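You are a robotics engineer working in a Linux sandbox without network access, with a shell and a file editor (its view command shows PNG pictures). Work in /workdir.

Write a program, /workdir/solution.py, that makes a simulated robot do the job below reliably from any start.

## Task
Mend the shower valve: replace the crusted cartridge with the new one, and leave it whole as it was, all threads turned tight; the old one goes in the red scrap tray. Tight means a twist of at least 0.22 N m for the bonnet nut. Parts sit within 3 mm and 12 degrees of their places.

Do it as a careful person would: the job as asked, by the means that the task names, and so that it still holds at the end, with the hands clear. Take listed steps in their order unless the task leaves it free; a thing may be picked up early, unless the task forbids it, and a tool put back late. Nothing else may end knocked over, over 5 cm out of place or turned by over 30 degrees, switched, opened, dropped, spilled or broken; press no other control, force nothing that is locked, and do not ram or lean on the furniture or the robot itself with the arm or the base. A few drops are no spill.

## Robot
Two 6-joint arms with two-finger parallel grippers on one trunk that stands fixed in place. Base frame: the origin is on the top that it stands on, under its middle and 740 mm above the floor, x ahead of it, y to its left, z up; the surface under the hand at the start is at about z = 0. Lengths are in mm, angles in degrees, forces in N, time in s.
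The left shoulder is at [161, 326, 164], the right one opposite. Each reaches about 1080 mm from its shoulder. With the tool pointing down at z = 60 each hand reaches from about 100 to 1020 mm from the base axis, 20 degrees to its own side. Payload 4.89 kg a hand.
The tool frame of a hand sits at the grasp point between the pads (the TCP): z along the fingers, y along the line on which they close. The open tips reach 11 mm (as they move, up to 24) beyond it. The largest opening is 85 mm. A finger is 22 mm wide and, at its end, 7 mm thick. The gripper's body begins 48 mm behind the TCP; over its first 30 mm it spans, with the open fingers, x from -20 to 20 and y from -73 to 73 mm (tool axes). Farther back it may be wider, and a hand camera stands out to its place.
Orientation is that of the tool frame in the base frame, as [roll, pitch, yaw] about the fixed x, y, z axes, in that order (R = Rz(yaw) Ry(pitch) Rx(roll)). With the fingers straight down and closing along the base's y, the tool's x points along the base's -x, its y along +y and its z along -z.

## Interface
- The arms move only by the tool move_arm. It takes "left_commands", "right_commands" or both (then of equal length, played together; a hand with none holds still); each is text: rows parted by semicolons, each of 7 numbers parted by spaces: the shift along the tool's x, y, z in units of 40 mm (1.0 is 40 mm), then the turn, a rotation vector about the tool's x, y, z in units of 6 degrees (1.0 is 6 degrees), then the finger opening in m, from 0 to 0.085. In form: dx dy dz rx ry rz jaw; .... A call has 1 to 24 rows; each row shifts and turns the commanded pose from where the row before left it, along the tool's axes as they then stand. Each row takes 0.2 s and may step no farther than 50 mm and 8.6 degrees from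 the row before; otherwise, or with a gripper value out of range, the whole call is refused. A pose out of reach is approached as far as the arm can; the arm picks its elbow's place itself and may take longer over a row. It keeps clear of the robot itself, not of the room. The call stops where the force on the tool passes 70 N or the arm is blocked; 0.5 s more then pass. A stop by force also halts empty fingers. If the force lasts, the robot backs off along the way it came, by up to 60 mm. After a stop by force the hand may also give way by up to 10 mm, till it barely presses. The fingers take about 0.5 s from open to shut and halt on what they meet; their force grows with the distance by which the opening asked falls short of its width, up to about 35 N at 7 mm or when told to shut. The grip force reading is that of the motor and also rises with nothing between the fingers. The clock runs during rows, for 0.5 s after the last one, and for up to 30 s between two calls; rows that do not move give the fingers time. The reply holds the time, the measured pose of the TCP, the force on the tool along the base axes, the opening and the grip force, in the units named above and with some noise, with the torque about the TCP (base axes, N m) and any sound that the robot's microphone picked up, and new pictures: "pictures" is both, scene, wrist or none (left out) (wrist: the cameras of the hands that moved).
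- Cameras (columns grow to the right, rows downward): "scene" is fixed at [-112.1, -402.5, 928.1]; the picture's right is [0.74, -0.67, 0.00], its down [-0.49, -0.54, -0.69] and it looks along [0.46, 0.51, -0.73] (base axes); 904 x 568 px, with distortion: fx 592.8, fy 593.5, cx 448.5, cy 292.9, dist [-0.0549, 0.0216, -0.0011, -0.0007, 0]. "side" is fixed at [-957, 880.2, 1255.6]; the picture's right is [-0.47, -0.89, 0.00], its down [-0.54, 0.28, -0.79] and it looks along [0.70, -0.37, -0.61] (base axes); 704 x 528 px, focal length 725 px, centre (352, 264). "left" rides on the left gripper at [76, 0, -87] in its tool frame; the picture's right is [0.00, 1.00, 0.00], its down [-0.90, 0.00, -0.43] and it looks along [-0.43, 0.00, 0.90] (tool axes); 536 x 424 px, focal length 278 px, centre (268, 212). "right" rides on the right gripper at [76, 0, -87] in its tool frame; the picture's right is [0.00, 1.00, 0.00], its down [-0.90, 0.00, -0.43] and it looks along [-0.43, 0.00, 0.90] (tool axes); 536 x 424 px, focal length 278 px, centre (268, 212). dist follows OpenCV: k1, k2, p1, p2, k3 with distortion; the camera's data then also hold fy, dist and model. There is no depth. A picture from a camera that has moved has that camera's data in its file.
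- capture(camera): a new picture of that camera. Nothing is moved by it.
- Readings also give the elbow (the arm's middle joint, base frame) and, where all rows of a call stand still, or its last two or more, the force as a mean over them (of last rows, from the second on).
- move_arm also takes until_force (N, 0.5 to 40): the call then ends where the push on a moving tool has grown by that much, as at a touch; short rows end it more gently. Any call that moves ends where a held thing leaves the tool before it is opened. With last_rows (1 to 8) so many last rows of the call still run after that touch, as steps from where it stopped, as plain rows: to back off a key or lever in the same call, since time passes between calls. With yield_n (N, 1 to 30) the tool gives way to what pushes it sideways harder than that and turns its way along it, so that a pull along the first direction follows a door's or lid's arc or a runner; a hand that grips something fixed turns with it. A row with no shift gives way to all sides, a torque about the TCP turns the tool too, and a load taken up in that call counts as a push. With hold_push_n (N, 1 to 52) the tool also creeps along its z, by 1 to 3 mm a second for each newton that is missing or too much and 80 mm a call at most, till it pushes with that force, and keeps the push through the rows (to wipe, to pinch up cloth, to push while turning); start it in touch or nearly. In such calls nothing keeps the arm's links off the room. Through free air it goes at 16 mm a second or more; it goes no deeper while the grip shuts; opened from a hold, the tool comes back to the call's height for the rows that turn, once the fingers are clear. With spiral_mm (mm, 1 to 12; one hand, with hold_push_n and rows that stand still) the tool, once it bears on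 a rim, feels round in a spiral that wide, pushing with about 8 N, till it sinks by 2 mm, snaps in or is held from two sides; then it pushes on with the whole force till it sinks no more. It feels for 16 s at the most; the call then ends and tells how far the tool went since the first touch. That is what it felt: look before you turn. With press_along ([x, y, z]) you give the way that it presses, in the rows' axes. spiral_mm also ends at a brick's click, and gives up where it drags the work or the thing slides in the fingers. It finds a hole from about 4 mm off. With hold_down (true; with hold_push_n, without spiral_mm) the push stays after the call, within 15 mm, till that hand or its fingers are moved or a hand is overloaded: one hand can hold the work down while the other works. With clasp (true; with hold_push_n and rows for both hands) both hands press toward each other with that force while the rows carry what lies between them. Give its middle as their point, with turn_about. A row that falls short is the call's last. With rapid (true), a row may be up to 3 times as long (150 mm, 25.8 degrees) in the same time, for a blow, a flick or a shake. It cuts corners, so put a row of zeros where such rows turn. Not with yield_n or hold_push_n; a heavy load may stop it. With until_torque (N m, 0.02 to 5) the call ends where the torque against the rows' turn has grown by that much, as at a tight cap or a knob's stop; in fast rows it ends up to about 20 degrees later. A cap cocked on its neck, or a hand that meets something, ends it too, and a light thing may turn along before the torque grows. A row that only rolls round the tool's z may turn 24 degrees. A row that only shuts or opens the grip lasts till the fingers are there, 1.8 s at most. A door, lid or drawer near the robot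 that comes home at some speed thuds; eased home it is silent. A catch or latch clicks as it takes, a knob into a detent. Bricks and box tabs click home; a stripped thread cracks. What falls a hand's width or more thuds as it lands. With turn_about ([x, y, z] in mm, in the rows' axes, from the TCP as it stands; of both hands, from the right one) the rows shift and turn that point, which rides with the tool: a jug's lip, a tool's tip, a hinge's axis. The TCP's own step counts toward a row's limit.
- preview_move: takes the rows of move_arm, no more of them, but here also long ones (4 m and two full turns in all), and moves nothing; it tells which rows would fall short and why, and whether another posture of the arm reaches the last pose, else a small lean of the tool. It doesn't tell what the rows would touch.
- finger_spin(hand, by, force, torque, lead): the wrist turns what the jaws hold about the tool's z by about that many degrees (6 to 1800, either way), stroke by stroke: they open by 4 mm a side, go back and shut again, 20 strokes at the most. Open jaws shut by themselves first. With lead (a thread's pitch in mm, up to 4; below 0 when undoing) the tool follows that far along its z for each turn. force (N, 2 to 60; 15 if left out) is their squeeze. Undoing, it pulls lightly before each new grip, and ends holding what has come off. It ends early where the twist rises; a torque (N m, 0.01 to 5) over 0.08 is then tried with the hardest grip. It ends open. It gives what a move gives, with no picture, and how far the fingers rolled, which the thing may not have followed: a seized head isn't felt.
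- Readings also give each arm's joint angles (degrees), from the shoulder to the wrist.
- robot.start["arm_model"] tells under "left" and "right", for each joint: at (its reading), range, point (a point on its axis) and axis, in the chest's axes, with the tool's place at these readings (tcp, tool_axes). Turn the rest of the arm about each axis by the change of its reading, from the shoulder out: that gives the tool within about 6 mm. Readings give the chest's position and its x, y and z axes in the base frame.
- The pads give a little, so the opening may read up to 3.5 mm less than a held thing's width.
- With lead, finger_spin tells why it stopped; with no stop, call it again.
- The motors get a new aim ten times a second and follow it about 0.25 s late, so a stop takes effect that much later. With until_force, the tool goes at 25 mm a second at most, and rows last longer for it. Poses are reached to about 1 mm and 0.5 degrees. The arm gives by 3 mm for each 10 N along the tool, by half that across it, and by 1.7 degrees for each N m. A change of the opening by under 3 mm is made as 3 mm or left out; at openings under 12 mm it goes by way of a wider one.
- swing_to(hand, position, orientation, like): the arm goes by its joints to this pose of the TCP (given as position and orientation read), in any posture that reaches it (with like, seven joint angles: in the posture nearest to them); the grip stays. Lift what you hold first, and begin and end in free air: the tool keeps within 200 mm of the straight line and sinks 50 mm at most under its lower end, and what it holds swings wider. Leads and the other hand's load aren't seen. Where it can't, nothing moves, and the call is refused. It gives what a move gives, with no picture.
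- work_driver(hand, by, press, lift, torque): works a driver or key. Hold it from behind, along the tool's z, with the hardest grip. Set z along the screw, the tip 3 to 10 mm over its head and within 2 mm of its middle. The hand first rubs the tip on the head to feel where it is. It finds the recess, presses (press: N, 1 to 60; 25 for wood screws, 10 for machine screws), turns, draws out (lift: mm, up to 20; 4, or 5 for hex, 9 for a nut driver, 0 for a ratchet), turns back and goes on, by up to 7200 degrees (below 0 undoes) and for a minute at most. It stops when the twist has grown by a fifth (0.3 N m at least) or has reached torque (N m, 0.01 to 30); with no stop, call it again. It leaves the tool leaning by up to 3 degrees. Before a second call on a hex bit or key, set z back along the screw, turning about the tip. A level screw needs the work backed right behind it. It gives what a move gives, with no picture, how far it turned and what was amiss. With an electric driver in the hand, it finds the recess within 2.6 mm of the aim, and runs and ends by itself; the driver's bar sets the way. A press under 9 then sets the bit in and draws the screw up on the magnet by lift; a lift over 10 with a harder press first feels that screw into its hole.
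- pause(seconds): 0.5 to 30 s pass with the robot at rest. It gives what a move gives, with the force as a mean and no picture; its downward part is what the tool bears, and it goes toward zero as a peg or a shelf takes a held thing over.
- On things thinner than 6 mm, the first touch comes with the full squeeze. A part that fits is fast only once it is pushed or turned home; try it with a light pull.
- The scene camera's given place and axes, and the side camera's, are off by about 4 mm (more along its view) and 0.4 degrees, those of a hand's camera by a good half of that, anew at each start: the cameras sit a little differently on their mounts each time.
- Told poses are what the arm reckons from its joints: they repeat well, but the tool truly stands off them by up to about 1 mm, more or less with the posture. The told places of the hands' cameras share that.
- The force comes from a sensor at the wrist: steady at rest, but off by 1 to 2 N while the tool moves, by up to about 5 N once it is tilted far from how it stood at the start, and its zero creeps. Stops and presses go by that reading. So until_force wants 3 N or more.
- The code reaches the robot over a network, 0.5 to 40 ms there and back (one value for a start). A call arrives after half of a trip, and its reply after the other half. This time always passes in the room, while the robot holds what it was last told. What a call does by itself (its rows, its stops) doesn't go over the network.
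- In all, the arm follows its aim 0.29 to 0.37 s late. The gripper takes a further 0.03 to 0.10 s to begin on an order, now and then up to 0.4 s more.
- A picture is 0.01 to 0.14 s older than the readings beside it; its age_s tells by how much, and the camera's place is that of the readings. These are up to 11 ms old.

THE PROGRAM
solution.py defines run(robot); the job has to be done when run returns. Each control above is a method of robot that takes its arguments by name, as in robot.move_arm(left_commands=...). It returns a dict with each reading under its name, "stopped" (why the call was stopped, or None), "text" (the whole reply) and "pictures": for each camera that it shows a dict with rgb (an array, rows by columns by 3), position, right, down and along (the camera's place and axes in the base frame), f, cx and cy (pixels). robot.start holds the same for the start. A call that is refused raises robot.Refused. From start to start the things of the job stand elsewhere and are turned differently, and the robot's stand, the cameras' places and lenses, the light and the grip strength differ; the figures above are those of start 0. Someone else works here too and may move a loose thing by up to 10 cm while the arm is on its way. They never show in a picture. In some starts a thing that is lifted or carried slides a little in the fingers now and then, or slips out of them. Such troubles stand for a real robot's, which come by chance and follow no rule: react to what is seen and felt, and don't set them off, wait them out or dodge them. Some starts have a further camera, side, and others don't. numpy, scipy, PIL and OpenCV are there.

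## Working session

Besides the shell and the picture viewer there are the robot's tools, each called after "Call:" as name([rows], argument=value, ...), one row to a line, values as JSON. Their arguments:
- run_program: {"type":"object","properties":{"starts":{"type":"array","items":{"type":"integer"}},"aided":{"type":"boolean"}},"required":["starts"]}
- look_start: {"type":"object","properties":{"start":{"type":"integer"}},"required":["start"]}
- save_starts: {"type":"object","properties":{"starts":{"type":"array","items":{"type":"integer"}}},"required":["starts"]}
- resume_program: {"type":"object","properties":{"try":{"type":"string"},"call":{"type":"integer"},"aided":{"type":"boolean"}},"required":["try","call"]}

Start 0 reads:
time: 0.0
left_position: [433.4, 627.7, 353.9]
left_orientation: [-180.0, 0.0, 180.0]
left_ft_force: [0.0, 0.0, 0.0]
left_torque: [0.0, 0.0, 0.0]
left_gripper_width: 85.0
left_gripper_force: 0.0
left_joint angles: [-47.4, -11.7, 0.0, 99.4, 87.7, 90.0, -47.3]
left_elbow: [6.8, 352.0, 580.0]
right_position: [513.0, -281.9, 272.1]
right_orientation: [-180.0, 0.0, -180.0]
right_ft_force: [0.0, 0.0, 0.0]
right_torque: [0.0, 0.0, 0.0]
right_gripper_width: 85.0
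right_gripper_force: 0.0
right_joint angles: [0.5, -4.1, 0.0, 105.0, 100.9, 90.0, 0.5]
right_elbow: [28.8, -412.8, 587.9]
chest position: [-0.0, 0.1, 163.8]
chest axes: [[1.0, 0.0, 0.0], [0.0, 1.0, 0.0], [0.0, 0.0, 1.0]]
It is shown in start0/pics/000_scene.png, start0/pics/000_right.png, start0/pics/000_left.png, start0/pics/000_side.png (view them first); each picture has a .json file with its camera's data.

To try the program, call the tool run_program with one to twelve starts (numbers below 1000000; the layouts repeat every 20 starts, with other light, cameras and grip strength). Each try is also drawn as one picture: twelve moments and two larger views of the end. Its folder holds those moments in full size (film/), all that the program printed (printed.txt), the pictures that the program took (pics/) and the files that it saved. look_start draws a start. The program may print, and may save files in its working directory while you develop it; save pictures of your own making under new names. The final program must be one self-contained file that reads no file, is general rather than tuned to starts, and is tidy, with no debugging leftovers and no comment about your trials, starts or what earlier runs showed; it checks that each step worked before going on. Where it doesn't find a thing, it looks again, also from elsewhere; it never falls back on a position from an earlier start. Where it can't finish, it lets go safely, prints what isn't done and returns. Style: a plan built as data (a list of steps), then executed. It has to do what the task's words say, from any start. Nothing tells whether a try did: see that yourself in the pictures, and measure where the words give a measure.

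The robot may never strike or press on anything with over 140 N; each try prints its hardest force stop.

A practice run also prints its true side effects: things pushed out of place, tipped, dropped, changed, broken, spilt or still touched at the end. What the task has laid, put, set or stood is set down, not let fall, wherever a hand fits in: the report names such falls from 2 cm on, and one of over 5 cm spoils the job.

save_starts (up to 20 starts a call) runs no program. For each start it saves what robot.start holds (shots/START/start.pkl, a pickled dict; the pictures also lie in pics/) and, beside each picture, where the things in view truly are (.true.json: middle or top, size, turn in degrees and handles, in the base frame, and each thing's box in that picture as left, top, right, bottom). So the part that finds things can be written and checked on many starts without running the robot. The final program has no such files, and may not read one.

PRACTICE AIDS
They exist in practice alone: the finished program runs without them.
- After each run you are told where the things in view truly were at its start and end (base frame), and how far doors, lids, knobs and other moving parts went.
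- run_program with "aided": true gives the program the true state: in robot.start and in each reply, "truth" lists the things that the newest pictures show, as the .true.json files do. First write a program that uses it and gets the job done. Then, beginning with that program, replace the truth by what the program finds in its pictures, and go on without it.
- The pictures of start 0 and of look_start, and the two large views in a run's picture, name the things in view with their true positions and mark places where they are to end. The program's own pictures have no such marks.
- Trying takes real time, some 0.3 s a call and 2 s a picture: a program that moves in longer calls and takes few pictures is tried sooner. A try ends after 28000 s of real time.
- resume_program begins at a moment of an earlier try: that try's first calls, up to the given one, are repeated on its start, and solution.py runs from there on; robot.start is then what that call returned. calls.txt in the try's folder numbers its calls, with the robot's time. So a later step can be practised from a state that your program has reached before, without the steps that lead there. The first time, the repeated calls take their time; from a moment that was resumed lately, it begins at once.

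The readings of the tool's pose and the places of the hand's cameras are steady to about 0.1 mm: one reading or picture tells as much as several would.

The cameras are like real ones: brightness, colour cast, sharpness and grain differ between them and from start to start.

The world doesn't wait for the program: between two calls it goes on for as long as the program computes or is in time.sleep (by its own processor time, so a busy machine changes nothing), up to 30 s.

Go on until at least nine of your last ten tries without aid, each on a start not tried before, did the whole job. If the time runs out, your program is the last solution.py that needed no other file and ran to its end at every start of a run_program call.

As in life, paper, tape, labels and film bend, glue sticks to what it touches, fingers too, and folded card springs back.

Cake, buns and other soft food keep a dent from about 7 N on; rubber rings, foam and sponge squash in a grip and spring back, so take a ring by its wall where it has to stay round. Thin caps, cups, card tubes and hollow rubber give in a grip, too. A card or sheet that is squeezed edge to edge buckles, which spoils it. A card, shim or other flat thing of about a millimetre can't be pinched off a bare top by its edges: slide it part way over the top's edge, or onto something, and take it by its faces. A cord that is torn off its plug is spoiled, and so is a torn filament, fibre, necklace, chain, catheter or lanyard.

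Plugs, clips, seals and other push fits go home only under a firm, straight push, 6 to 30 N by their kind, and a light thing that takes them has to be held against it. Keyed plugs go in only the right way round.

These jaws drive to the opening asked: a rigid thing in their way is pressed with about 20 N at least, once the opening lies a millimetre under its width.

```bash
cd /workdir && ls -laR . | head -60 && cat start0/pics/*.json
```

```text
.:
total 16
drwxr-xr-x  4 agent agent 4096 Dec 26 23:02 .
drwxr-xr-x 22 root  root  4096 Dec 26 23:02 ..
drwxr-xr-x  2 agent agent 4096 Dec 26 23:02 pics
drwxr-xr-x  3 agent agent 4096 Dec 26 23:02 start0

./pics:
total 8
drwxr-xr-x 2 agent agent 4096 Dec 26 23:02 .
drwxr-xr-x 4 agent agent 4096 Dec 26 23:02 ..

./start0:
total 12
drwxr-xr-x 3 agent agent 4096 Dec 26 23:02 .
drwxr-xr-x 4 agent agent 4096 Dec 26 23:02 ..
drwxr-xr-x 2 agent agent 4096 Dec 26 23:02 pics

./start0/pics:
total 1612
drwxr-xr-x 2 agent agent   4096 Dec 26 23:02 .
drwxr-xr-x 3 agent agent   4096 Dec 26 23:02 ..
-rw-r--r-- 1 agent agent    191 Jan  1  1970 000_left.json
-rw-r--r-- 1 agent agent 312944 Jan  1  1970 000_left.png
-rw-r--r-- 1 agent agent    192 Jan  1  1970 000_right.json
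-rw-r--r-- 1 agent agent 301867 Jan  1  1970 000_right.png
-rw-r--r-- 1 agent agent    277 Jan  1  1970 000_scene.json
-rw-r--r-- 1 agent agent 582617 Jan  1  1970 000_scene.png
-rw-r--r-- 1 agent agent    196 Jan  1  1970 000_side.json
-rw-r--r-- 1 agent agent 418710 Jan  1  1970 000_side.png
{"position": [356.5, 628.0, 440.4], "right": [-0.0004, 1.0, -0.0001], "down": [0.9032, 0.0004, 0.4293], "along": [0.4293, -0.0, -0.9032], "f": 278.5, "cx": 268.0, "cy": 212.0, "age_s": 0.122}{"position": [438.1, -282.7, 358.3], "right": [-0.0005, 1.0, -0.0008], "down": [0.903, 0.0008, 0.4295], "along": [0.4295, -0.0005, -0.903], "f": 278.5, "cx": 268.0, "cy": 212.0, "age_s": 0.11}{"position": [-112.1, -402.5, 928.1], "right": [0.7443, -0.6679, 0.0], "down": [-0.4857, -0.5412, -0.6865], "along": [0.4585, 0.5109, -0.7272], "f": 592.8, "cx": 448.5, "cy": 292.9, "fy": 593.5, "dist": [-0.0549, 0.0216, -0.0011, -0.0007, 0], "model": "radial", "age_s": 0.119}{"position": [-957.0, 880.2, 1255.6], "right": [-0.4656, -0.885, 0.0], "down": [-0.5407, 0.2845, -0.7916], "along": [0.7006, -0.3686, -0.611], "f": 725.3, "cx": 352.0, "cy": 264.0, "age_s": 0.133}
```

View /workdir/start0/pics/000_scene.png

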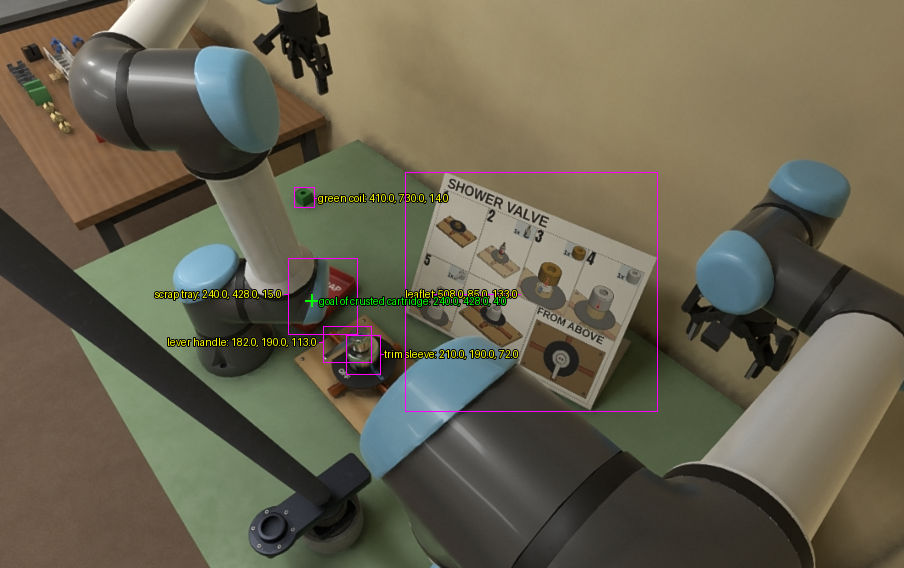

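View /workdir/start0/pics/000_right.png

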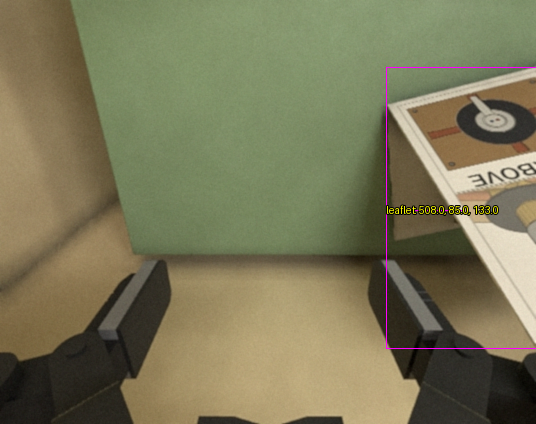

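View /workdir/start0/pics/000_left.png

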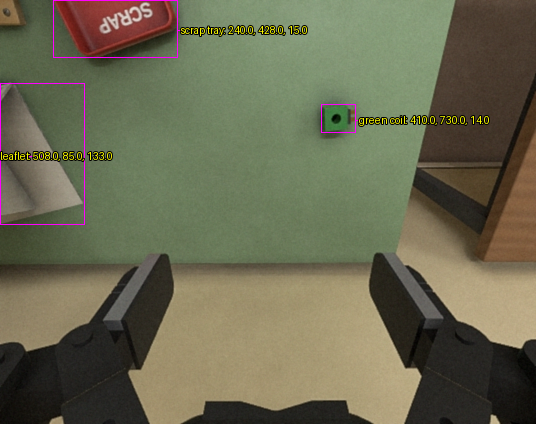

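View /workdir/start0/pics/000_side.png

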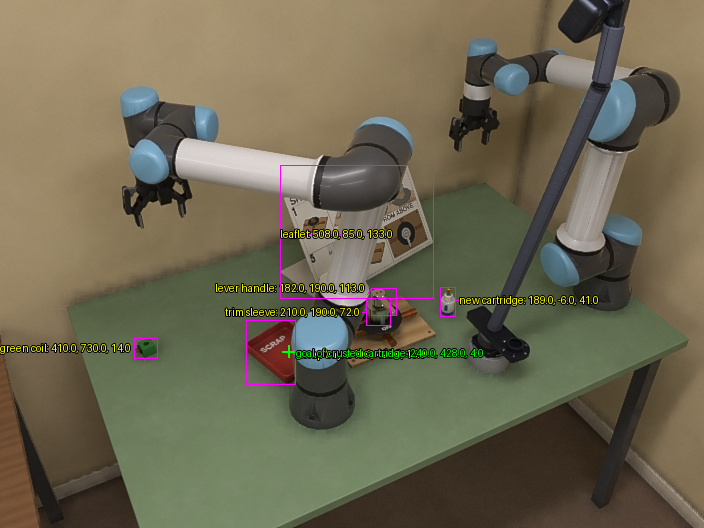

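Call:
save_starts(starts=[0,1,2,3,4,5,6,7,8,9,10,11,12,13,14,15,16,17,18,19])

```text
shots/0: start.pkl, pics/000_scene.true.json, pics/000_right.true.json, pics/000_left.true.json, pics/000_side.true.json
shots/1: start.pkl, pics/000_scene.true.json, pics/000_right.true.json, pics/000_left.true.json, pics/000_side.true.json
shots/2: start.pkl, pics/000_scene.true.json, pics/000_right.true.json, pics/000_left.true.json, pics/000_side.true.json
shots/3: start.pkl, pics/000_scene.true.json, pics/000_right.true.json, pics/000_left.true.json, pics/000_side.true.json
shots/4: start.pkl, pics/000_scene.true.json, pics/000_right.true.json, pics/000_left.true.json, pics/000_side.true.json
shots/5: start.pkl, pics/000_scene.true.json, pics/000_right.true.json, pics/000_left.true.json, pics/000_side.true.json
shots/6: start.pkl, pics/000_scene.true.json, pics/000_right.true.json, pics/000_left.true.json, pics/000_side.true.json
shots/7: start.pkl, pics/000_scene.true.json, pics/000_right.true.json, pics/000_left.true.json, pics/000_side.true.json
shots/8: start.pkl, pics/000_scene.true.json, pics/000_right.true.json, pics/000_left.true.json, pics/000_side.true.json
shots/9: start.pkl, pics/000_scene.true.json, pics/000_right.true.json, pics/000_left.true.json, pics/000_side.true.json
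shots/10: start.pkl, pics/000_scene.true.json, pics/000_right.true.json, pics/000_left.true.json, pics/000_side.true.json
shots/11: start.pkl, pics/000_scene.true.json, pics/000_right.true.json, pics/000_left.true.json, pics/000_side.true.json
shots/12: start.pkl, pics/000_scene.true.json, pics/000_right.true.json, pics/000_left.true.json, pics/000_side.true.json
shots/13: start.pkl, pics/000_scene.true.json, pics/000_right.true.json, pics/000_left.true.json, pics/000_side.true.json
shots/14: start.pkl, pics/000_scene.true.json, pics/000_right.true.json, pics/000_left.true.json, pics/000_side.true.json
shots/15: start.pkl, pics/000_scene.true.json, pics/000_right.true.json, pics/000_left.true.json, pics/000_side.true.json
shots/16: start.pkl, pics/000_scene.true.json, pics/000_right.true.json, pics/000_left.true.json, pics/000_side.true.json
shots/17: start.pkl, pics/000_scene.true.json, pics/000_right.true.json, pics/000_left.true.json, pics/000_side.true.json
shots/18: start.pkl, pics/000_scene.true.json, pics/000_right.true.json, pics/000_left.true.json, pics/000_side.true.json
shots/19: start.pkl, pics/000_scene.true.json, pics/000_right.true.json, pics/000_left.true.json, pics/000_side.true.json
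```

```bash
cd /workdir && ls -R shots | head -40; nproc; free -g; python3 -c "import cv2, scipy, numpy, sys; print(cv2.__version__, scipy.__version__, numpy.__version__, sys.version)"; pip list 2>/dev/null
```

```text
shots:
0
1
10
11
12
13
14
15
16
17
18
19
2
3
4
5
6
7
8
9

shots/0:
pics
start.pkl

shots/0/pics:
000_left.json
000_left.png
000_left.true.json
000_right.json
000_right.png
000_right.true.json
000_scene.json
000_scene.png
000_scene.true.json
000_side.json
000_side.png
000_side.true.json

2
               total        used        free      shared  buff/cache   available
Mem:               3           0           3           0           0           3
Swap:              0           0           0
4.12.0 1.16.1 2.3.5 3.13.15 (main, Aug  5 2026, 12:25:43) [GCC 15.3.0]
```

```bash
cd /workdir && cat shots/0/pics/000_side.true.json; echo; python3 -c "
import pickle
d=pickle.load(open('shots/0/start.pkl','rb'))
for k,v in d.items():
    if k=='pictures':
        for c,p in v.items(): print(c,{a:(b if a!='rgb' else b.shape) for a,b in p.items()})
    else: print(k,':',v)
"
```

```text
{"time_s": 0.0, "things": [{"name": "new cartridge", "centre": [189.0, -6.0, 41.0], "size": [35.0, 39.0, 82.0], "yaw": -137.0, "tilt": 0, "foot_top_z": [0.0, 82.0], "box": [440, 287, 455, 316]}, {"name": "lever handle", "centre": [182.0, 190.0, 113.0], "size": [36.0, 92.0, 32.0], "yaw": -90.0, "tilt": 2, "foot_top_z": [96.0, 131.0], "box": [371, 288, 396, 315]}, {"name": "trim sleeve", "centre": [210.0, 190.0, 72.0], "size": [60.0, 60.0, 44.0], "yaw": -90.0, "tilt": 0, "foot_top_z": [50.0, 94.0], "box": [366, 298, 390, 325]}, {"name": "red scrap tray", "top": [240.0, 428.0, 4.0], "size": [116.0, 146.0], "yaw": -74.0}, {"name": "green coil", "centre": [410.0, 730.0, 14.0], "size": [32.0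, 45.0, 28.0], "yaw": -173.0, "tilt": 0, "foot_top_z": [0.0, 28.0], "box": [134, 338, 157, 358]}, {"name": "leaflet", "centre": [508.0, 85.0, 133.0], "size": [420.0, 193.0, 265.0], "yaw": -76.0, "tilt": 0, "foot_top_z": [0.0, 265.0], "box": [280, 165, 433, 298]}, {"name": "scrap tray", "centre": [240.0, 428.0, 15.0], "size": [130.0, 160.0, 30.0], "yaw": -74.0, "tilt": 0, "foot_top_z": [0.0, 30.0], "box": [246, 320, 295, 384]}]}
stopped : None
text : time: 0.0
left_position: [433.4, 627.7, 353.9]
left_orientation: [-180.0, 0.0, 180.0]
left_ft_force: [0.0, 0.0, 0.0]
left_torque: [0.0, 0.0, 0.0]
left_gripper_width: 85.0
left_gripper_force: 0.0
left_joint angles: [-47.4, -11.7, 0.0, 99.4, 87.7, 90.0, -47.3]
left_elbow: [6.8, 352.0, 580.0]
right_position: [513.0, -281.9, 272.1]
right_orientation: [-180.0, 0.0, -180.0]
right_ft_force: [0.0, 0.0, 0.0]
right_torque: [0.0, 0.0, 0.0]
right_gripper_width: 85.0
right_gripper_force: 0.0
right_joint angles: [0.5, -4.1, 0.0, 105.0, 100.9, 90.0, 0.5]
right_elbow: [28.8, -412.8, 587.9]
chest position: [-0.0, 0.1, 163.8]
chest axes: [[1.0, 0.0, 0.0], [0.0, 1.0, 0.0], [0.0, 0.0, 1.0]]
time : 0.0
left_position : [433.4, 627.7, 353.9]
left_orientation : [-180.0, 0.0, 180.0]
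left_ft_force : [0.0, 0.0, 0.0]
left_torque : [0.0, 0.0, 0.0]
left_gripper_width : 85.0
left_gripper_force : 0.0
left_joint angles : [-47.4, -11.7, 0.0, 99.4, 87.7, 90.0, -47.3]
left_elbow : [6.8, 352.0, 580.0]
right_position : [513.0, -281.9, 272.1]
right_orientation : [-180.0, 0.0, -180.0]
right_ft_force : [0.0, 0.0, 0.0]
right_torque : [0.0, 0.0, 0.0]
right_gripper_width : 85.0
right_gripper_force : 0.0
right_joint angles : [0.5, -4.1, 0.0, 105.0, 100.9, 90.0, 0.5]
right_elbow : [28.8, -412.8, 587.9]
chest position : [-0.0, 0.1, 163.8]
chest axes : [[1.0, 0.0, 0.0], [0.0, 1.0, 0.0], [0.0, 0.0, 1.0]]
scene {'position': array([-112.1, -402.5,  928.1]), 'right': array([ 0.7443, -0.6679,  0.    ]), 'down': array([-0.4857, -0.5412, -0.6865]), 'along': array([ 0.4585,  0.5109, -0.7272]), 'f': 592.8, 'cx': 448.5, 'cy': 292.9, 'fy': 593.5, 'dist': array([-0.0549,  0.0216, -0.0011, -0.0007,  0.    ]), 'model': 'radial', 'age_s': 0.119, 'rgb': (568, 904, 3)}
right {'position': array([ 438.1, -282.7,  358.3]), 'right': array([-5.e-04,  1.e+00, -8.e-04]), 'down': array([9.030e-01, 8.000e-04, 4.295e-01]), 'along': array([ 4.295e-01, -5.000e-04, -9.030e-01]), 'f': 278.5, 'cx': 268.0, 'cy': 212.0, 'age_s': 0.11, 'rgb': (424, 536, 3)}
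left {'position': array([356.5, 628. , 440.4]), 'right': array([-4.e-04,  1.e+00, -1.e-04]), 'down': array([9.032e-01, 4.000e-04, 4.293e-01]), 'along': array([ 0.4293, -0.    , -0.9032]), 'f': 278.5, 'cx': 268.0, 'cy': 212.0, 'age_s': 0.122, 'rgb': (424, 536, 3)}
side {'position': array([-957. ,  880.2, 1255.6]), 'right': array([-0.4656, -0.885 ,  0.    ]), 'down': array([-0.5407,  0.2845, -0.7916]), 'along': array([ 0.7006, -0.3686, -0.611 ]), 'f': 725.3, 'cx': 352.0, 'cy': 264.0, 'age_s': 0.133, 'rgb': (528, 704, 3)}
arm_model : {'left': {'at': [-47.35, -11.69, 0.0, 99.38, 87.71, 90.0, -47.34], 'range': [[-170.0, 170.0], [-95.0, 112.0], [0.0, 0.0], [2.0, 164.0], [-66.0, 273.0], [-170.0, 170.0], [-175.0, 175.0]], 'point': [[60.0, 420.0, 0.0], [161.5, 326.5, 0.0], [161.5, 326.5, 0.0], [6.8, 351.9, 416.2], [272.2, 640.0, 432.0], [365.6, 554.0, 432.0], [433.4, 627.6, 332.0]], 'axis': [[0.0, 0.0, -1.0], [-0.7355, 0.6775, 0.0], [0.0, 0.0, 0.0], [-0.7355, 0.6775, 0.0], [0.7355, -0.6775, 0.0], [0.6775, 0.7355, 0.0003], [-0.0003, -0.0002, 1.0]], 'slides': [False, False, False, False, False, False, False], 'tcp': [433.4, 627.6, 190.0], 'tool_axes': [[-1.0, -0.0002, -0.0003], [-0.0002, 1.0, 0.0002], [0.0003, 0.0002, -1.0]]}, 'right': {'at': [0.53, -4.15, 0.0, 104.99, 100.86, 90.04, 0.52], 'range': [[-170.0, 170.0], [-95.0, 112.0], [0.0, 0.0], [2.0, 164.0], [-66.0, 273.0], [-170.0, 170.0], [-175.0, 175.0]], 'point': [[60.0, -420.0, 0.0], [58.7, -282.0, 0.0], [58.7, -282.0, 0.0], [29.2, -413.3, 423.9], [414.2, -409.7, 350.2], [413.0, -282.7, 350.2], [513.0, -281.8, 250.3]], 'axis': [[0.0, 0.0, 1.0], [-0.0093, 1.0, 0.0], [0.0, 0.0, 0.0], [-0.0093, 1.0, 0.0], [0.0093, -1.0, 0.0], [-1.0, -0.0093, -0.0004], [0.0004, -0.0007, -1.0]], 'slides': [False, False, False, False, False, False,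 False], 'tcp': [513.1, -281.9, 108.2], 'tool_axes': [[-1.0, -0.0002, -0.0004], [-0.0002, 1.0, -0.0007], [0.0004, -0.0007, -1.0]]}}
```

```bash
cd /workdir && python3 -c "
import pickle,json,glob
for s in range(20):
    d=pickle.load(open(f'shots/{s}/start.pkl','rb'))
    T={}
    for f in glob.glob(f'shots/{s}/pics/*.true.json'):
        j=json.load(open(f))
        L=j if isinstance(j,list) else j.get('things',j)
        for t in L: T[t['name']]=t
    print(s,d['left_position'],d['right_position'],d['chest position'],d['pictures']['scene']['position'],list(d['pictures']))
    for n,t in sorted(T.items()): print('    ',n,{k:v for k,v in t.items() if k not in('name','box')})
" | cut -c1-220 | head -150
```

```text
0 [433.4, 627.7, 353.9] [513.0, -281.9, 272.1] [-0.0, 0.1, 163.8] [-112.1 -402.5  928.1] ['scene', 'right', 'left', 'side']
     green coil {'centre': [410.0, 730.0, 14.0], 'size': [32.0, 45.0, 28.0], 'yaw': -173.0, 'tilt': 0, 'foot_top_z': [0.0, 28.0]}
     leaflet {'centre': [508.0, 85.0, 133.0], 'size': [420.0, 193.0, 265.0], 'yaw': -76.0, 'tilt': 0, 'foot_top_z': [0.0, 265.0]}
     lever handle {'centre': [182.0, 190.0, 113.0], 'size': [36.0, 92.0, 32.0], 'yaw': -90.0, 'tilt': 2, 'foot_top_z': [96.0, 131.0]}
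     new cartridge {'centre': [189.0, -6.0, 41.0], 'size': [35.0, 39.0, 82.0], 'yaw': -137.0, 'tilt': 0, 'foot_top_z': [0.0, 82.0]}
     red scrap tray {'top': [240.0, 428.0, 4.0], 'size': [116.0, 146.0], 'yaw': -74.0}
     scrap tray {'centre': [240.0, 428.0, 15.0], 'size': [130.0, 160.0, 30.0], 'yaw': -74.0, 'tilt': 0, 'foot_top_z': [0.0, 30.0]}
     trim sleeve {'centre': [210.0, 190.0, 72.0], 'size': [60.0, 60.0, 44.0], 'yaw': -90.0, 'tilt': 0, 'foot_top_z': [50.0, 94.0]}
1 [612.7, 243.6, 299.9] [627.4, -222.6, 321.3] [-0.2, 0.0, 164.0] [-68.4 778.7 538.4] ['scene', 'right', 'left', 'side']
     green coil {'centre': [510.0, 530.0, 14.0], 'size': [32.0, 45.0, 28.0], 'yaw': -173.0, 'tilt': 0, 'foot_top_z': [0.0, 28.0]}
     leaflet {'centre': [555.0, 126.0, 133.0], 'size': [420.0, 193.0, 265.0], 'yaw': -80.0, 'tilt': 0, 'foot_top_z': [0.0, 265.0]}
     lever handle {'centre': [282.0, -10.0, 113.0], 'size': [36.0, 92.0, 32.0], 'yaw': -90.0, 'tilt': 2, 'foot_top_z': [96.0, 131.0]}
     new cartridge {'centre': [259.0, -267.0, 41.0], 'size': [35.0, 39.0, 82.0], 'yaw': 6.0, 'tilt': 0, 'foot_top_z': [0.0, 82.0]}
     red scrap tray {'top': [263.0, 282.0, 4.0], 'size': [116.0, 146.0], 'yaw': -117.0}
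     trim sleeve {'centre': [310.0, -10.0, 72.0], 'size': [60.0, 60.0, 44.0], 'yaw': -90.0, 'tilt': 0, 'foot_top_z': [50.0, 94.0]}
2 [636.5, 289.9, 305.9] [514.1, -224.3, 297.8] [-0.1, 0.0, 164.1] [-232.1 1227.8 1213.8] ['scene', 'right', 'left', 'side']
     green coil {'centre': [510.0, 530.0, 14.0], 'size': [32.0, 45.0, 28.0], 'yaw': -173.0, 'tilt': 0, 'foot_top_z': [0.0, 28.0]}
     leaflet {'centre': [597.0, -103.0, 133.0], 'size': [420.0, 193.0, 265.0], 'yaw': -98.0, 'tilt': 0, 'foot_top_z': [0.0, 265.0]}
     lever handle {'centre': [282.0, -10.0, 113.0], 'size': [36.0, 92.0, 32.0], 'yaw': -90.0, 'tilt': 2, 'foot_top_z': [96.0, 131.0]}
     new cartridge {'centre': [171.0, -232.0, 41.0], 'size': [35.0, 39.0, 82.0], 'yaw': -34.0, 'tilt': 0, 'foot_top_z': [0.0, 82.0]}
     red scrap tray {'top': [409.0, 221.0, 4.0], 'size': [116.0, 146.0], 'yaw': -107.0}
     scrap tray {'centre': [409.0, 221.0, 15.0], 'size': [130.0, 160.0, 30.0], 'yaw': -107.0, 'tilt': 0, 'foot_top_z': [0.0, 30.0]}
     trim sleeve {'centre': [310.0, -10.0, 72.0], 'size': [60.0, 60.0, 44.0], 'yaw': -90.0, 'tilt': 0, 'foot_top_z': [50.0, 94.0]}
3 [531.5, 179.8, 353.7] [641.2, -429.0, 299.4] [-0.0, -0.0, 164.0] [-541.7 -767.8  937.8] ['scene', 'right', 'left', 'side']
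     leaflet {'centre': [585.0, -44.0, 133.0], 'size': [420.0, 193.0, 265.0], 'yaw': -97.0, 'tilt': 0, 'foot_top_z': [0.0, 265.0]}
     lever handle {'centre': [232.0, -60.0, 113.0], 'size': [36.0, 92.0, 32.0], 'yaw': -90.0, 'tilt': 2, 'foot_top_z': [96.0, 131.0]}
     new cartridge {'centre': [341.0, -224.0, 41.0], 'size': [35.0, 39.0, 82.0], 'yaw': -160.0, 'tilt': 0, 'foot_top_z': [0.0, 82.0]}
     red scrap tray {'top': [183.0, 205.0, 4.0], 'size': [116.0, 146.0], 'yaw': -105.0}
     trim sleeve {'centre': [260.0, -60.0, 72.0], 'size': [60.0, 60.0, 44.0], 'yaw': -90.0, 'tilt': 0, 'foot_top_z': [50.0, 94.0]}
4 [454.7, 582.8, 337.1] [467.0, 84.6, 353.6] [-0.0, 0.1, 164.1] [-148.  -175.6  789.2] ['scene', 'right', 'left', 'side']
     green coil {'centre': [510.0, 730.0, 14.0], 'size': [32.0, 45.0, 28.0], 'yaw': -173.0, 'tilt': 0, 'foot_top_z': [0.0, 28.0]}
     leaflet {'centre': [525.0, 131.0, 133.0], 'size': [420.0, 193.0, 265.0], 'yaw': -101.0, 'tilt': 0, 'foot_top_z': [0.0, 265.0]}
     lever handle {'centre': [282.0, 190.0, 113.0], 'size': [36.0, 92.0, 32.0], 'yaw': -90.0, 'tilt': 2, 'foot_top_z': [96.0, 131.0]}
     new cartridge {'centre': [324.0, -23.0, 41.0], 'size': [35.0, 39.0, 82.0], 'yaw': 62.0, 'tilt': 0, 'foot_top_z': [0.0, 82.0]}
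     red scrap tray {'top': [329.0, 474.0, 4.0], 'size': [116.0, 146.0], 'yaw': -103.0}
     scrap tray {'centre': [329.0, 474.0, 15.0], 'size': [130.0, 160.0, 30.0], 'yaw': -103.0, 'tilt': 0, 'foot_top_z': [0.0, 30.0]}
     trim sleeve {'centre': [310.0, 190.0, 72.0], 'size': [60.0, 60.0, 44.0], 'yaw': -90.0, 'tilt': 0, 'foot_top_z': [50.0, 94.0]}
5 [386.2, 462.0, 287.4] [383.3, 61.4, 342.1] [0.1, 0.1, 164.0] [-173.8  712.8  674.9] ['scene', 'right', 'left', 'side']
     green coil {'centre': [510.0, 731.0, 14.0], 'size': [32.0, 45.0, 28.0], 'yaw': -173.0, 'tilt': 0, 'foot_top_z': [0.0, 28.0]}
     leaflet {'centre': [604.0, 324.0, 133.0], 'size': [420.0, 193.0, 265.0], 'yaw': -83.0, 'tilt': 0, 'foot_top_z': [0.0, 265.0]}
     lever handle {'centre': [281.0, 190.0, 113.0], 'size': [36.0, 92.0, 32.0], 'yaw': -90.0, 'tilt': 2, 'foot_top_z': [96.0, 131.0]}
     new cartridge {'centre': [375.0, -76.0, 41.0], 'size': [35.0, 39.0, 82.0], 'yaw': -30.0, 'tilt': 0, 'foot_top_z': [0.0, 82.0]}
     red scrap tray {'top': [328.0, 459.0, 4.0], 'size': [116.0, 146.0], 'yaw': -72.0}
     scrap tray {'centre': [328.0, 459.0, 15.0], 'size': [130.0, 160.0, 30.0], 'yaw': -72.0, 'tilt': 0, 'foot_top_z': [0.0, 30.0]}
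     trim sleeve {'centre': [310.0, 190.0, 72.0], 'size': [60.0, 60.0, 44.0], 'yaw': -90.0, 'tilt': 0, 'foot_top_z': [50.0, 94.0]}
6 [518.6, 434.3, 347.5] [558.3, -53.0, 276.2] [-0.0, 0.1, 164.2] [ 114.8 1194.2  794.8] ['scene', 'right', 'left', 'side']
     green coil {'centre': [510.0, 630.0, 14.0], 'size': [32.0, 45.0, 28.0], 'yaw': -173.0, 'tilt': 0, 'foot_top_z': [0.0, 28.0]}
     leaflet {'centre': [616.0, 54.0, 133.0], 'size': [420.0, 193.0, 265.0], 'yaw': -99.0, 'tilt': 0, 'foot_top_z': [0.0, 265.0]}
     lever handle {'centre': [282.0, 90.0, 113.0], 'size': [36.0, 92.0, 32.0], 'yaw': -90.0, 'tilt': 2, 'foot_top_z': [96.0, 131.0]}
     new cartridge {'centre': [213.0, -90.0, 41.0], 'size': [35.0, 39.0, 82.0], 'yaw': -89.0, 'tilt': 0, 'foot_top_z': [0.0, 82.0]}
     red scrap tray {'top': [227.0, 349.0, 4.0], 'size': [116.0, 146.0], 'yaw': -114.0}
     trim sleeve {'centre': [310.0, 90.0, 72.0], 'size': [60.0, 60.0, 44.0], 'yaw': -90.0, 'tilt': 0, 'foot_top_z': [50.0, 94.0]}
7 [621.7, 310.4, 346.5] [592.8, -345.7, 298.6] [0.0, 0.1, 164.1] [394.  600.1 905.2] ['scene', 'right', 'left', 'side']
     green coil {'centre': [510.0, 531.0, 14.0], 'size': [32.0, 45.0, 28.0], 'yaw': -173.0, 'tilt': 0, 'foot_top_z': [0.0, 28.0]}
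     leaflet {'centre': [569.0, 38.0, 133.0], 'size': [420.0, 193.0, 265.0], 'yaw': -82.0, 'tilt': 0, 'foot_top_z': [0.0, 265.0]}
     lever handle {'centre': [282.0, -10.0, 113.0], 'size': [36.0, 92.0, 32.0], 'yaw': -90.0, 'tilt': 2, 'foot_top_z': [96.0, 131.0]}
     new cartridge {'centre': [184.0, -289.0, 41.0], 'size': [35.0, 39.0, 82.0], 'yaw': -1.0, 'tilt': 0, 'foot_top_z': [0.0, 82.0]}
     red scrap tray {'top': [279.0, 267.0, 4.0], 'size': [116.0, 146.0], 'yaw': -110.0}
     trim sleeve {'centre': [310.0, -10.0, 72.0], 'size': [60.0, 60.0, 44.0], 'yaw': -90.0, 'tilt': 0, 'foot_top_z': [50.0, 94.0]}
8 [365.4, 476.0, 280.1] [388.6, 7.5, 353.9] [0.0, -0.1, 164.1] [-372.  -215.3  602.7] ['scene', 'right', 'left', 'side']
     green coil {'centre': [510.0, 680.0, 14.0], 'size': [32.0, 45.0, 28.0], 'yaw': -173.0, 'tilt': 0, 'foot_top_z': [0.0, 28.0]}
     leaflet {'centre': [586.0, 234.0, 133.0], 'size': [420.0, 193.0, 265.0], 'yaw': -106.0, 'tilt': 0, 'foot_top_z': [0.0, 265.0]}
     lever handle {'centre': [282.0, 140.0, 113.0], 'size': [36.0, 92.0, 32.0], 'yaw': -90.0, 'tilt': 2, 'foot_top_z': [96.0, 131.0]}
     new cartridge {'centre': [280.0, -104.0, 41.0], 'size': [35.0, 39.0, 82.0], 'yaw': -131.0, 'tilt': 0, 'foot_top_z': [0.0, 82.0]}
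     red scrap tray {'top': [254.0, 418.0, 4.0], 'size': [116.0, 146.0], 'yaw': -98.0}
     scrap tray {'centre': [254.0, 418.0, 15.0], 'size': [130.0, 160.0, 30.0], 'yaw': -98.0, 'tilt': 0, 'foot_top_z': [0.0, 30.0]}
     trim sleeve {'centre': [310.0, 140.0, 72.0], 'size': [60.0, 60.0, 44.0], 'yaw': -90.0, 'tilt': 0, 'foot_top_z': [50.0, 94.0]}
9 [474.2, 21.1, 386.4] [477.4, -383.7, 294.2] [-0.1, -0.1, 164.0] [464.8 518.3 796.5] ['scene', 'right', 'left', 'side']
     leaflet {'centre': [554.0, -196.0, 133.0], 'size': [420.0, 193.0, 265.0], 'yaw': -100.0, 'tilt': 0, 'foot_top_z': [0.0, 265.0]}
     lever handle {'centre': [282.0, -110.0, 113.0], 'size': [36.0, 92.0, 32.0], 'yaw': -90.0, 'tilt': 2, 'foot_top_z': [96.0, 131.0]}
     new cartridge {'centre': [157.0, -318.0, 41.0], 'size': [35.0, 39.0, 82.0], 'yaw': -45.0, 'tilt': 0, 'foot_top_z': [0.0, 82.0]}
     red scrap tray {'top': [201.0, 170.0, 4.0], 'size': [116.0, 146.0], 'yaw': -78.0}
     trim sleeve {'centre': [310.0, -110.0, 72.0], 'size': [60.0, 60.0, 44.0], 'yaw': -90.0, 'tilt': 0, 'foot_top_z': [50.0, 94.0]}
10 [489.7, 551.6, 335.5] [467.5, 81.8, 351.1] [0.1, -0.0, 164.0] [-93.9  15.7 847.2] ['scene', 'right', 'left', 'side']
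     green coil {'centre': [460.0, 680.0, 14.0], 'size': [32.0, 45.0, 28.0], 'yaw': -173.0, 'tilt': 0, 'foot_top_z': [0.0, 28.0]}
     leaflet {'centre': [545.0, 50.0, 133.0], 'size': [420.0, 193.0, 265.0], 'yaw': -81.0, 'tilt': 0, 'foot_top_z': [0.0, 265.0]}
     lever handle {'centre': [232.0, 140.0, 113.0], 'size': [36.0, 92.0, 32.0], 'yaw': -90.0, 'tilt': 2, 'foot_top_z': [96.0, 131.0]}
     new cartridge {'centre': [286.0, -90.0, 41.0], 'size': [35.0, 39.0, 82.0], 'yaw': 103.0, 'tilt': 0, 'foot_top_z': [0.0, 82.0]}
     red scrap tray {'top': [315.0, 432.0, 4.0], 'size': [116.0, 146.0], 'yaw': -113.0}
     scrap tray {'centre': [315.0, 432.0, 15.0], 'size': [130.0, 160.0, 30.0], 'yaw': -113.0, 'tilt': 0, 'foot_top_z': [0.0, 30.0]}
     trim sleeve {'centre': [260.0, 140.0, 72.0], 'size': [60.0, 60.0, 44.0], 'yaw': -90.0, 'tilt': 0, 'foot_top_z': [50.0, 94.0]}
11 [551.6, 331.0, 359.8] [551.3, -105.0, 317.1] [0.0, -0.1, 164.0] [ 17.7 778.2 682.6] ['scene', 'right', 'left', 'side']
     green coil {'centre': [510.0, 580.0, 14.0], 'size': [32.0, 45.0, 28.0], 'yaw': -173.0, 'tilt': 0, 'foot_top_z': [0.0, 28.0]}
     leaflet {'centre': [561.0, -45.0, 133.0], 'size': [420.0, 193.0, 265.0], 'yaw': -108.0, 'tilt': 0, 'foot_top_z': [0.0, 265.0]}
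     lever handle {'centre': [282.0, 40.0, 113.0], 'size': [36.0, 92.0, 32.0], 'yaw': -90.0, 'tilt': 2, 'foot_top_z': [96.0, 131.0]}
     new cartridge {'centre': [317.0, -188.0, 41.0], 'size': [35.0, 39.0, 82.0], 'yaw': 99.0, 'tilt': 0, 'foot_top_z': [0.0, 82.0]}
     red scrap tray {'top': [258.0, 350.0, 4.0], 'size': [116.0, 146.0], 'yaw': -122.0}
     trim sleeve {'centre': [310.0, 40.0, 72.0], 'size': [60.0, 60.0, 44.0], 'yaw': -90.0, 'tilt': 0, 'foot_top_z': [50.0, 94.0]}
12 [465.3, 94.3, 375.4] [467.1, -402.2, 302.7] [-0.1, -0.1, 164.0] [274.  562.1 721.7] ['scene', 'right', 'left', 'side']
     leaflet {'centre': [645.0, -122.0, 133.0], 'size': [420.0, 193.0, 265.0], 'yaw': -93.0, 'tilt': 0, 'foot_top_z': [0.0, 265.0]}
     lever handle {'centre': [282.0, -110.0, 113.0], 'size': [36.0, 92.0, 32.0], 'yaw': -90.0, 'tilt': 2, 'foot_top_z': [96.0, 131.0]}
     new cartridge {'centre': [201.0, -65.0, 41.0], 'size': [35.0, 39.0, 82.0], 'yaw': 122.0, 'tilt': 0, 'foot_top_z': [0.0, 82.0]}
     red scrap tray {'top': [172.0, 117.0, 4.0], 'size': [116.0, 146.0], 'yaw': -74.0}
     trim sleeve {'centre': [310.0, -110.0, 72.0], 'size': [60.0, 60.0, 44.0], 'yaw': -90.0, 'tilt': 0, 'foot_top_z': [50.0, 94.0]}
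13 [351.0, 489.4, 335.5] [561.3, 14.4, 311.1] [-0.2, -0.1, 164.1] [ 110.9 -313.1  888.9] ['scene', 'right', 'left', 'side']
     green coil {'centre': [510.0, 731.0, 14.0], 'size': [32.0, 45.0, 28.0], 'yaw': -173.0, 'tilt': 0, 'foot_top_z': [0.0, 28.0]}
     leaflet {'centre': [580.0, 142.0, 133.0], 'size': [420.0, 193.0, 265.0], 'yaw': -70.0, 'tilt': 0, 'foot_top_z': [0.0, 265.0]}
     lever handle {'centre': [281.0, 190.0, 113.0], 'size': [36.0, 92.0, 32.0], 'yaw': -90.0, 'tilt': 2, 'foot_top_z': [96.0, 131.0]}
     new cartridge {'centre': [123.0, 131.0, 41.0], 'size': [35.0, 39.0, 82.0], 'yaw': 43.0, 'tilt': 0, 'foot_top_z': [0.0, 82.0]}
     red scrap tray {'top': [430.0, 485.0, 4.0], 'size': [116.0, 146.0], 'yaw': -78.0}
     scrap tray {'centre': [430.0, 485.0, 15.0], 'size': [130.0, 160.0, 30.0], 'yaw': -78.0, 'tilt': 0, 'foot_top_z': [0.0, 30.0]}
     trim sleeve {'centre': [310.0, 190.0, 72.0], 'size': [60.0, 60.0, 44.0], 'yaw': -90.0, 'tilt': 0, 'foot_top_z': [50.0, 94.0]}
14 [550.8, 107.6, 290.2] [478.0, -293.8, 373.6] [-0.2, -0.0, 164.1] [   2.7 -686.1  637.2] ['scene', 'right', 'left', 'side']
     leaflet {'centre': [541.0, -41.0, 133.0], 'size': [420.0, 193.0, 265.0], 'yaw': -86.0, 'tilt': 0, 'foot_top_z': [0.0, 265.0]}
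     lever handle {'centre': [232.0, -60.0, 113.0], 'size': [36.0, 92.0, 32.0], 'yaw': -90.0, 'tilt': 2, 'foot_top_z': [96.0, 131.0]}
     new cartridge {'centre': [242.0, -241.0, 41.0], 'size': [35.0, 39.0, 82.0], 'yaw': -26.0, 'tilt': 0, 'foot_top_z': [0.0, 82.0]}
     red scrap tray {'top': [218.0, 235.0, 4.0], 'size': [116.0, 146.0], 'yaw': -118.0}
     trim sleeve {'centre': [260.0, -60.0, 72.0], 'size': [60.0, 60.0, 44.0], 'yaw': -90.0, 'tilt': 0, 'foot_top_z': [50.0, 94.0]}
15 [514.2, 225.2, 379.1] [522.1, -204.1, 316.9] [-0.0, -0.1, 163.9] [ 189.4 -708.1  669.8] ['scene', 'right', 'left', 'side']
     leaflet {'centre': [593.0, -112.0, 133.0], 'size': [420.0, 193.0, 265.0], 'yaw': -80.0, 'tilt': 0, 'foot_top_z': [0.0, 265.0]}
     lever handle {'centre': [282.0, -10.0, 113.0], 'size': [36.0, 92.0, 32.0], 'yaw': -90.0, 'tilt': 2, 'foot_top_z': [96.0, 131.0]}
     new cartridge {'centre': [331.0, -184.0, 41.0], 'size': [35.0, 39.0, 82.0], 'yaw': 99.0, 'tilt': 0, 'foot_top_z': [0.0, 82.0]}
     red scrap tray {'top': [254.0, 232.0, 4.0], 'size': [116.0, 146.0], 'yaw': -64.0}
     trim sleeve {'centre': [310.0, -10.0, 72.0], 'size': [60.0, 60.0, 44.0], 'yaw': -90.0, 'tilt': 0, 'foot_top_z': [50.0, 94.0]}
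16 [350.9, 519.2, 339.2] [384.8, 52.9, 372.2] [0.1, 0.0, 164.2] [-115.8 -477.5 1178.5] ['scene', 'right', 'left', 'side']
     green coil {'centre': [410.0, 680.0, 14.0], 'size': [32.0, 45.0, 28.0], 'yaw': -173.0, 'tilt': 0, 'foot_top_z': [0.0, 28.0]}
     leaflet {'centre': [527.0, 120.0, 133.0], 'size': [420.0, 193.0, 265.0], 'yaw': -83.0, 'tilt': 0, 'foot_top_z': [0.0, 265.0]}
     lever handle {'centre': [182.0, 140.0, 113.0], 'size': [36.0, 92.0, 32.0], 'yaw': -90.0, 'tilt': 2, 'foot_top_z': [96.0, 131.0]}
     new cartridge {'centre': [86.0, 145.0, 41.0], 'size': [35.0, 39.0, 82.0], 'yaw': -129.0, 'tilt': 0, 'foot_top_z': [0.0, 82.0]}
     red scrap tray {'top': [286.0, 374.0, 4.0], 'size': [116.0, 146.0], 'yaw': -103.0}
     scrap tray {'centre': [286.0, 374.0, 15.0], 'size': [130.0, 160.0, 30.0], 'yaw': -103.0, 'tilt': 0, 'foot_top_z': [0.0, 30.0]}
     trim sleeve {'centre': [210.0, 140.0, 72.0], 'size': [60.0, 60.0, 44.0], 'yaw': -90.0, 'tilt': 0, 'foot_top_z': [50.0, 94.0]}
17 [607.8, 268.1, 316.0] [506.6, -240.8, 377.2] [0.1, -0.0, 164.0] [179.6 737.3 730.5] ['scene', 'right', 'left', 'side']
     green coil {'centre': [510.0, 530.0, 14.0], 'size': [32.0, 45.0, 28.0], 'yaw': -173.0, 'tilt': 0, 'foot_top_z': [0.0, 28.0]}
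     leaflet {'centre': [592.0, -124.0, 133.0], 'size': [420.0, 193.0, 265.0], 'yaw': -110.0, 'tilt': 0, 'foot_top_z': [0.0, 265.0]}
     lever handle {'centre': [282.0, -10.0, 113.0], 'size': [36.0, 92.0, 32.0], 'yaw': -90.0, 'tilt': 2, 'foot_top_z': [96.0, 131.0]}
     new cartridge {'centre': [370.0, -222.0, 41.0], 'size': [35.0, 39.0, 82.0], 'yaw': 111.0, 'tilt': 0, 'foot_top_z': [0.0, 82.0]}
     red scrap tray {'top': [259.0, 274.0, 4.0], 'size': [116.0, 146.0], 'yaw': -88.0}
     trim sleeve {'centre': [310.0, -10.0, 72.0], 'size': [60.0, 60.0, 44.0], 'yaw': -90.0, 'tilt': 0, 'foot_top_z': [50.0, 94.0]}
18 [594.8, 100.1, 279.6] [443.1, -403.8, 368.2] [-0.1, 0.2, 164.1] [   3.3 -712.6  757.3] ['scene', 'right', 'left', 'side']
     green coil {'centre': [510.0, 431.0, 14.0], 'size': [32.0, 45.0, 28.0], 'yaw': -173.0, 'tilt': 0, 'foot_top_z': [0.0, 28.0]}
     leaflet {'centre': [536.0, -183.0, 133.0], 'size': [420.0, 193.0, 265.0], 'yaw': -109.0, 'tilt': 0, 'foot_top_z': [0.0, 265.0]}
     lever handle {'centre': [282.0, -110.0, 113.0], 'size': [36.0, 92.0, 32.0], 'yaw': -90.0, 'tilt': 2, 'foot_top_z': [96.0, 131.0]}
     new cartridge {'centre': [119.0, -220.0, 41.0], 'size': [35.0, 39.0, 82.0], 'yaw': 118.0, 'tilt': 0, 'foot_top_z': [0.0, 82.0]}
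     red scrap tray {'top': [196.0, 156.0, 4.0], 'size': [116.0, 146.0], 'yaw': -120.0}
     trim sleeve {'centre': [310.0, -110.0, 72.0], 'size': [60.0, 60.0, 44.0], 'yaw': -90.0, 'tilt': 0, 'foot_top_z': [50.0, 94.0]}
19 [457.2, 128.1, 383.7] [597.6, -391.3, 335.6] [-0.0, 0.1, 164.0] [-76.9 384.6 929.5] ['scene', 'right', 'left', 'side']
     leaflet {'centre': [504.0, -161.0, 133.0], 'size': [420.0, 193.0, 265.0], 'yaw': -93.0, 'tilt': 0, 'foot_top_z': [0.0, 265.0]}
     lever handle {'centre': [232.0, -60.0, 113.0], 'size': [36.0, 92.0, 32.0], 'yaw': -90.0, 'tilt': 2, 'foot_top_z': [96.0, 131.0]}
     new cartridge {'centre': [306.0, -225.0, 41.0], 'size': [35.0, 39.0, 82.0], 'yaw': 116.0, 'tilt': 0, 'foot_top_z': [0.0, 82.0]}
     red scrap tray {'top': [194.0, 177.0, 4.0], 'size': [116.0, 146.0], 'yaw': -75.0}
     trim sleeve {'centre': [260.0, -60.0, 72.0], 'size': [60.0, 60.0, 44.0], 'yaw': -90.0, 'tilt': 0, 'foot_top_z': [50.0, 94.0]}
```

```bash
cd /workdir && mkdir -p dev && python3 -c "
from PIL import Image
for k in range(0,20,6):
    W=Image.new('RGB',(904*2,568*3))
    for i,s in enumerate(range(k,min(k+6,20))):
        im=Image.open(f'shots/{s}/pics/000_scene.png'); print(s,im.size)
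        W.paste(im.resize((904,int(904*im.size[1]/im.size[0]))).crop((0,0,904,568)),((i%2)*904,(i//2)*568))
    W.save(f'dev/scenes{k}.png')
"
```

```text
0 (904, 568)
1 (904, 568)
2 (904, 568)
3 (904, 568)
4 (904, 568)
5 (904, 568)
6 (904, 568)
7 (904, 568)
8 (904, 568)
9 (904, 568)
10 (904, 568)
11 (904, 568)
12 (904, 568)
13 (904, 568)
14 (904, 568)
15 (904, 568)
16 (904, 568)
17 (904, 568)
18 (904, 568)
19 (904, 568)
```

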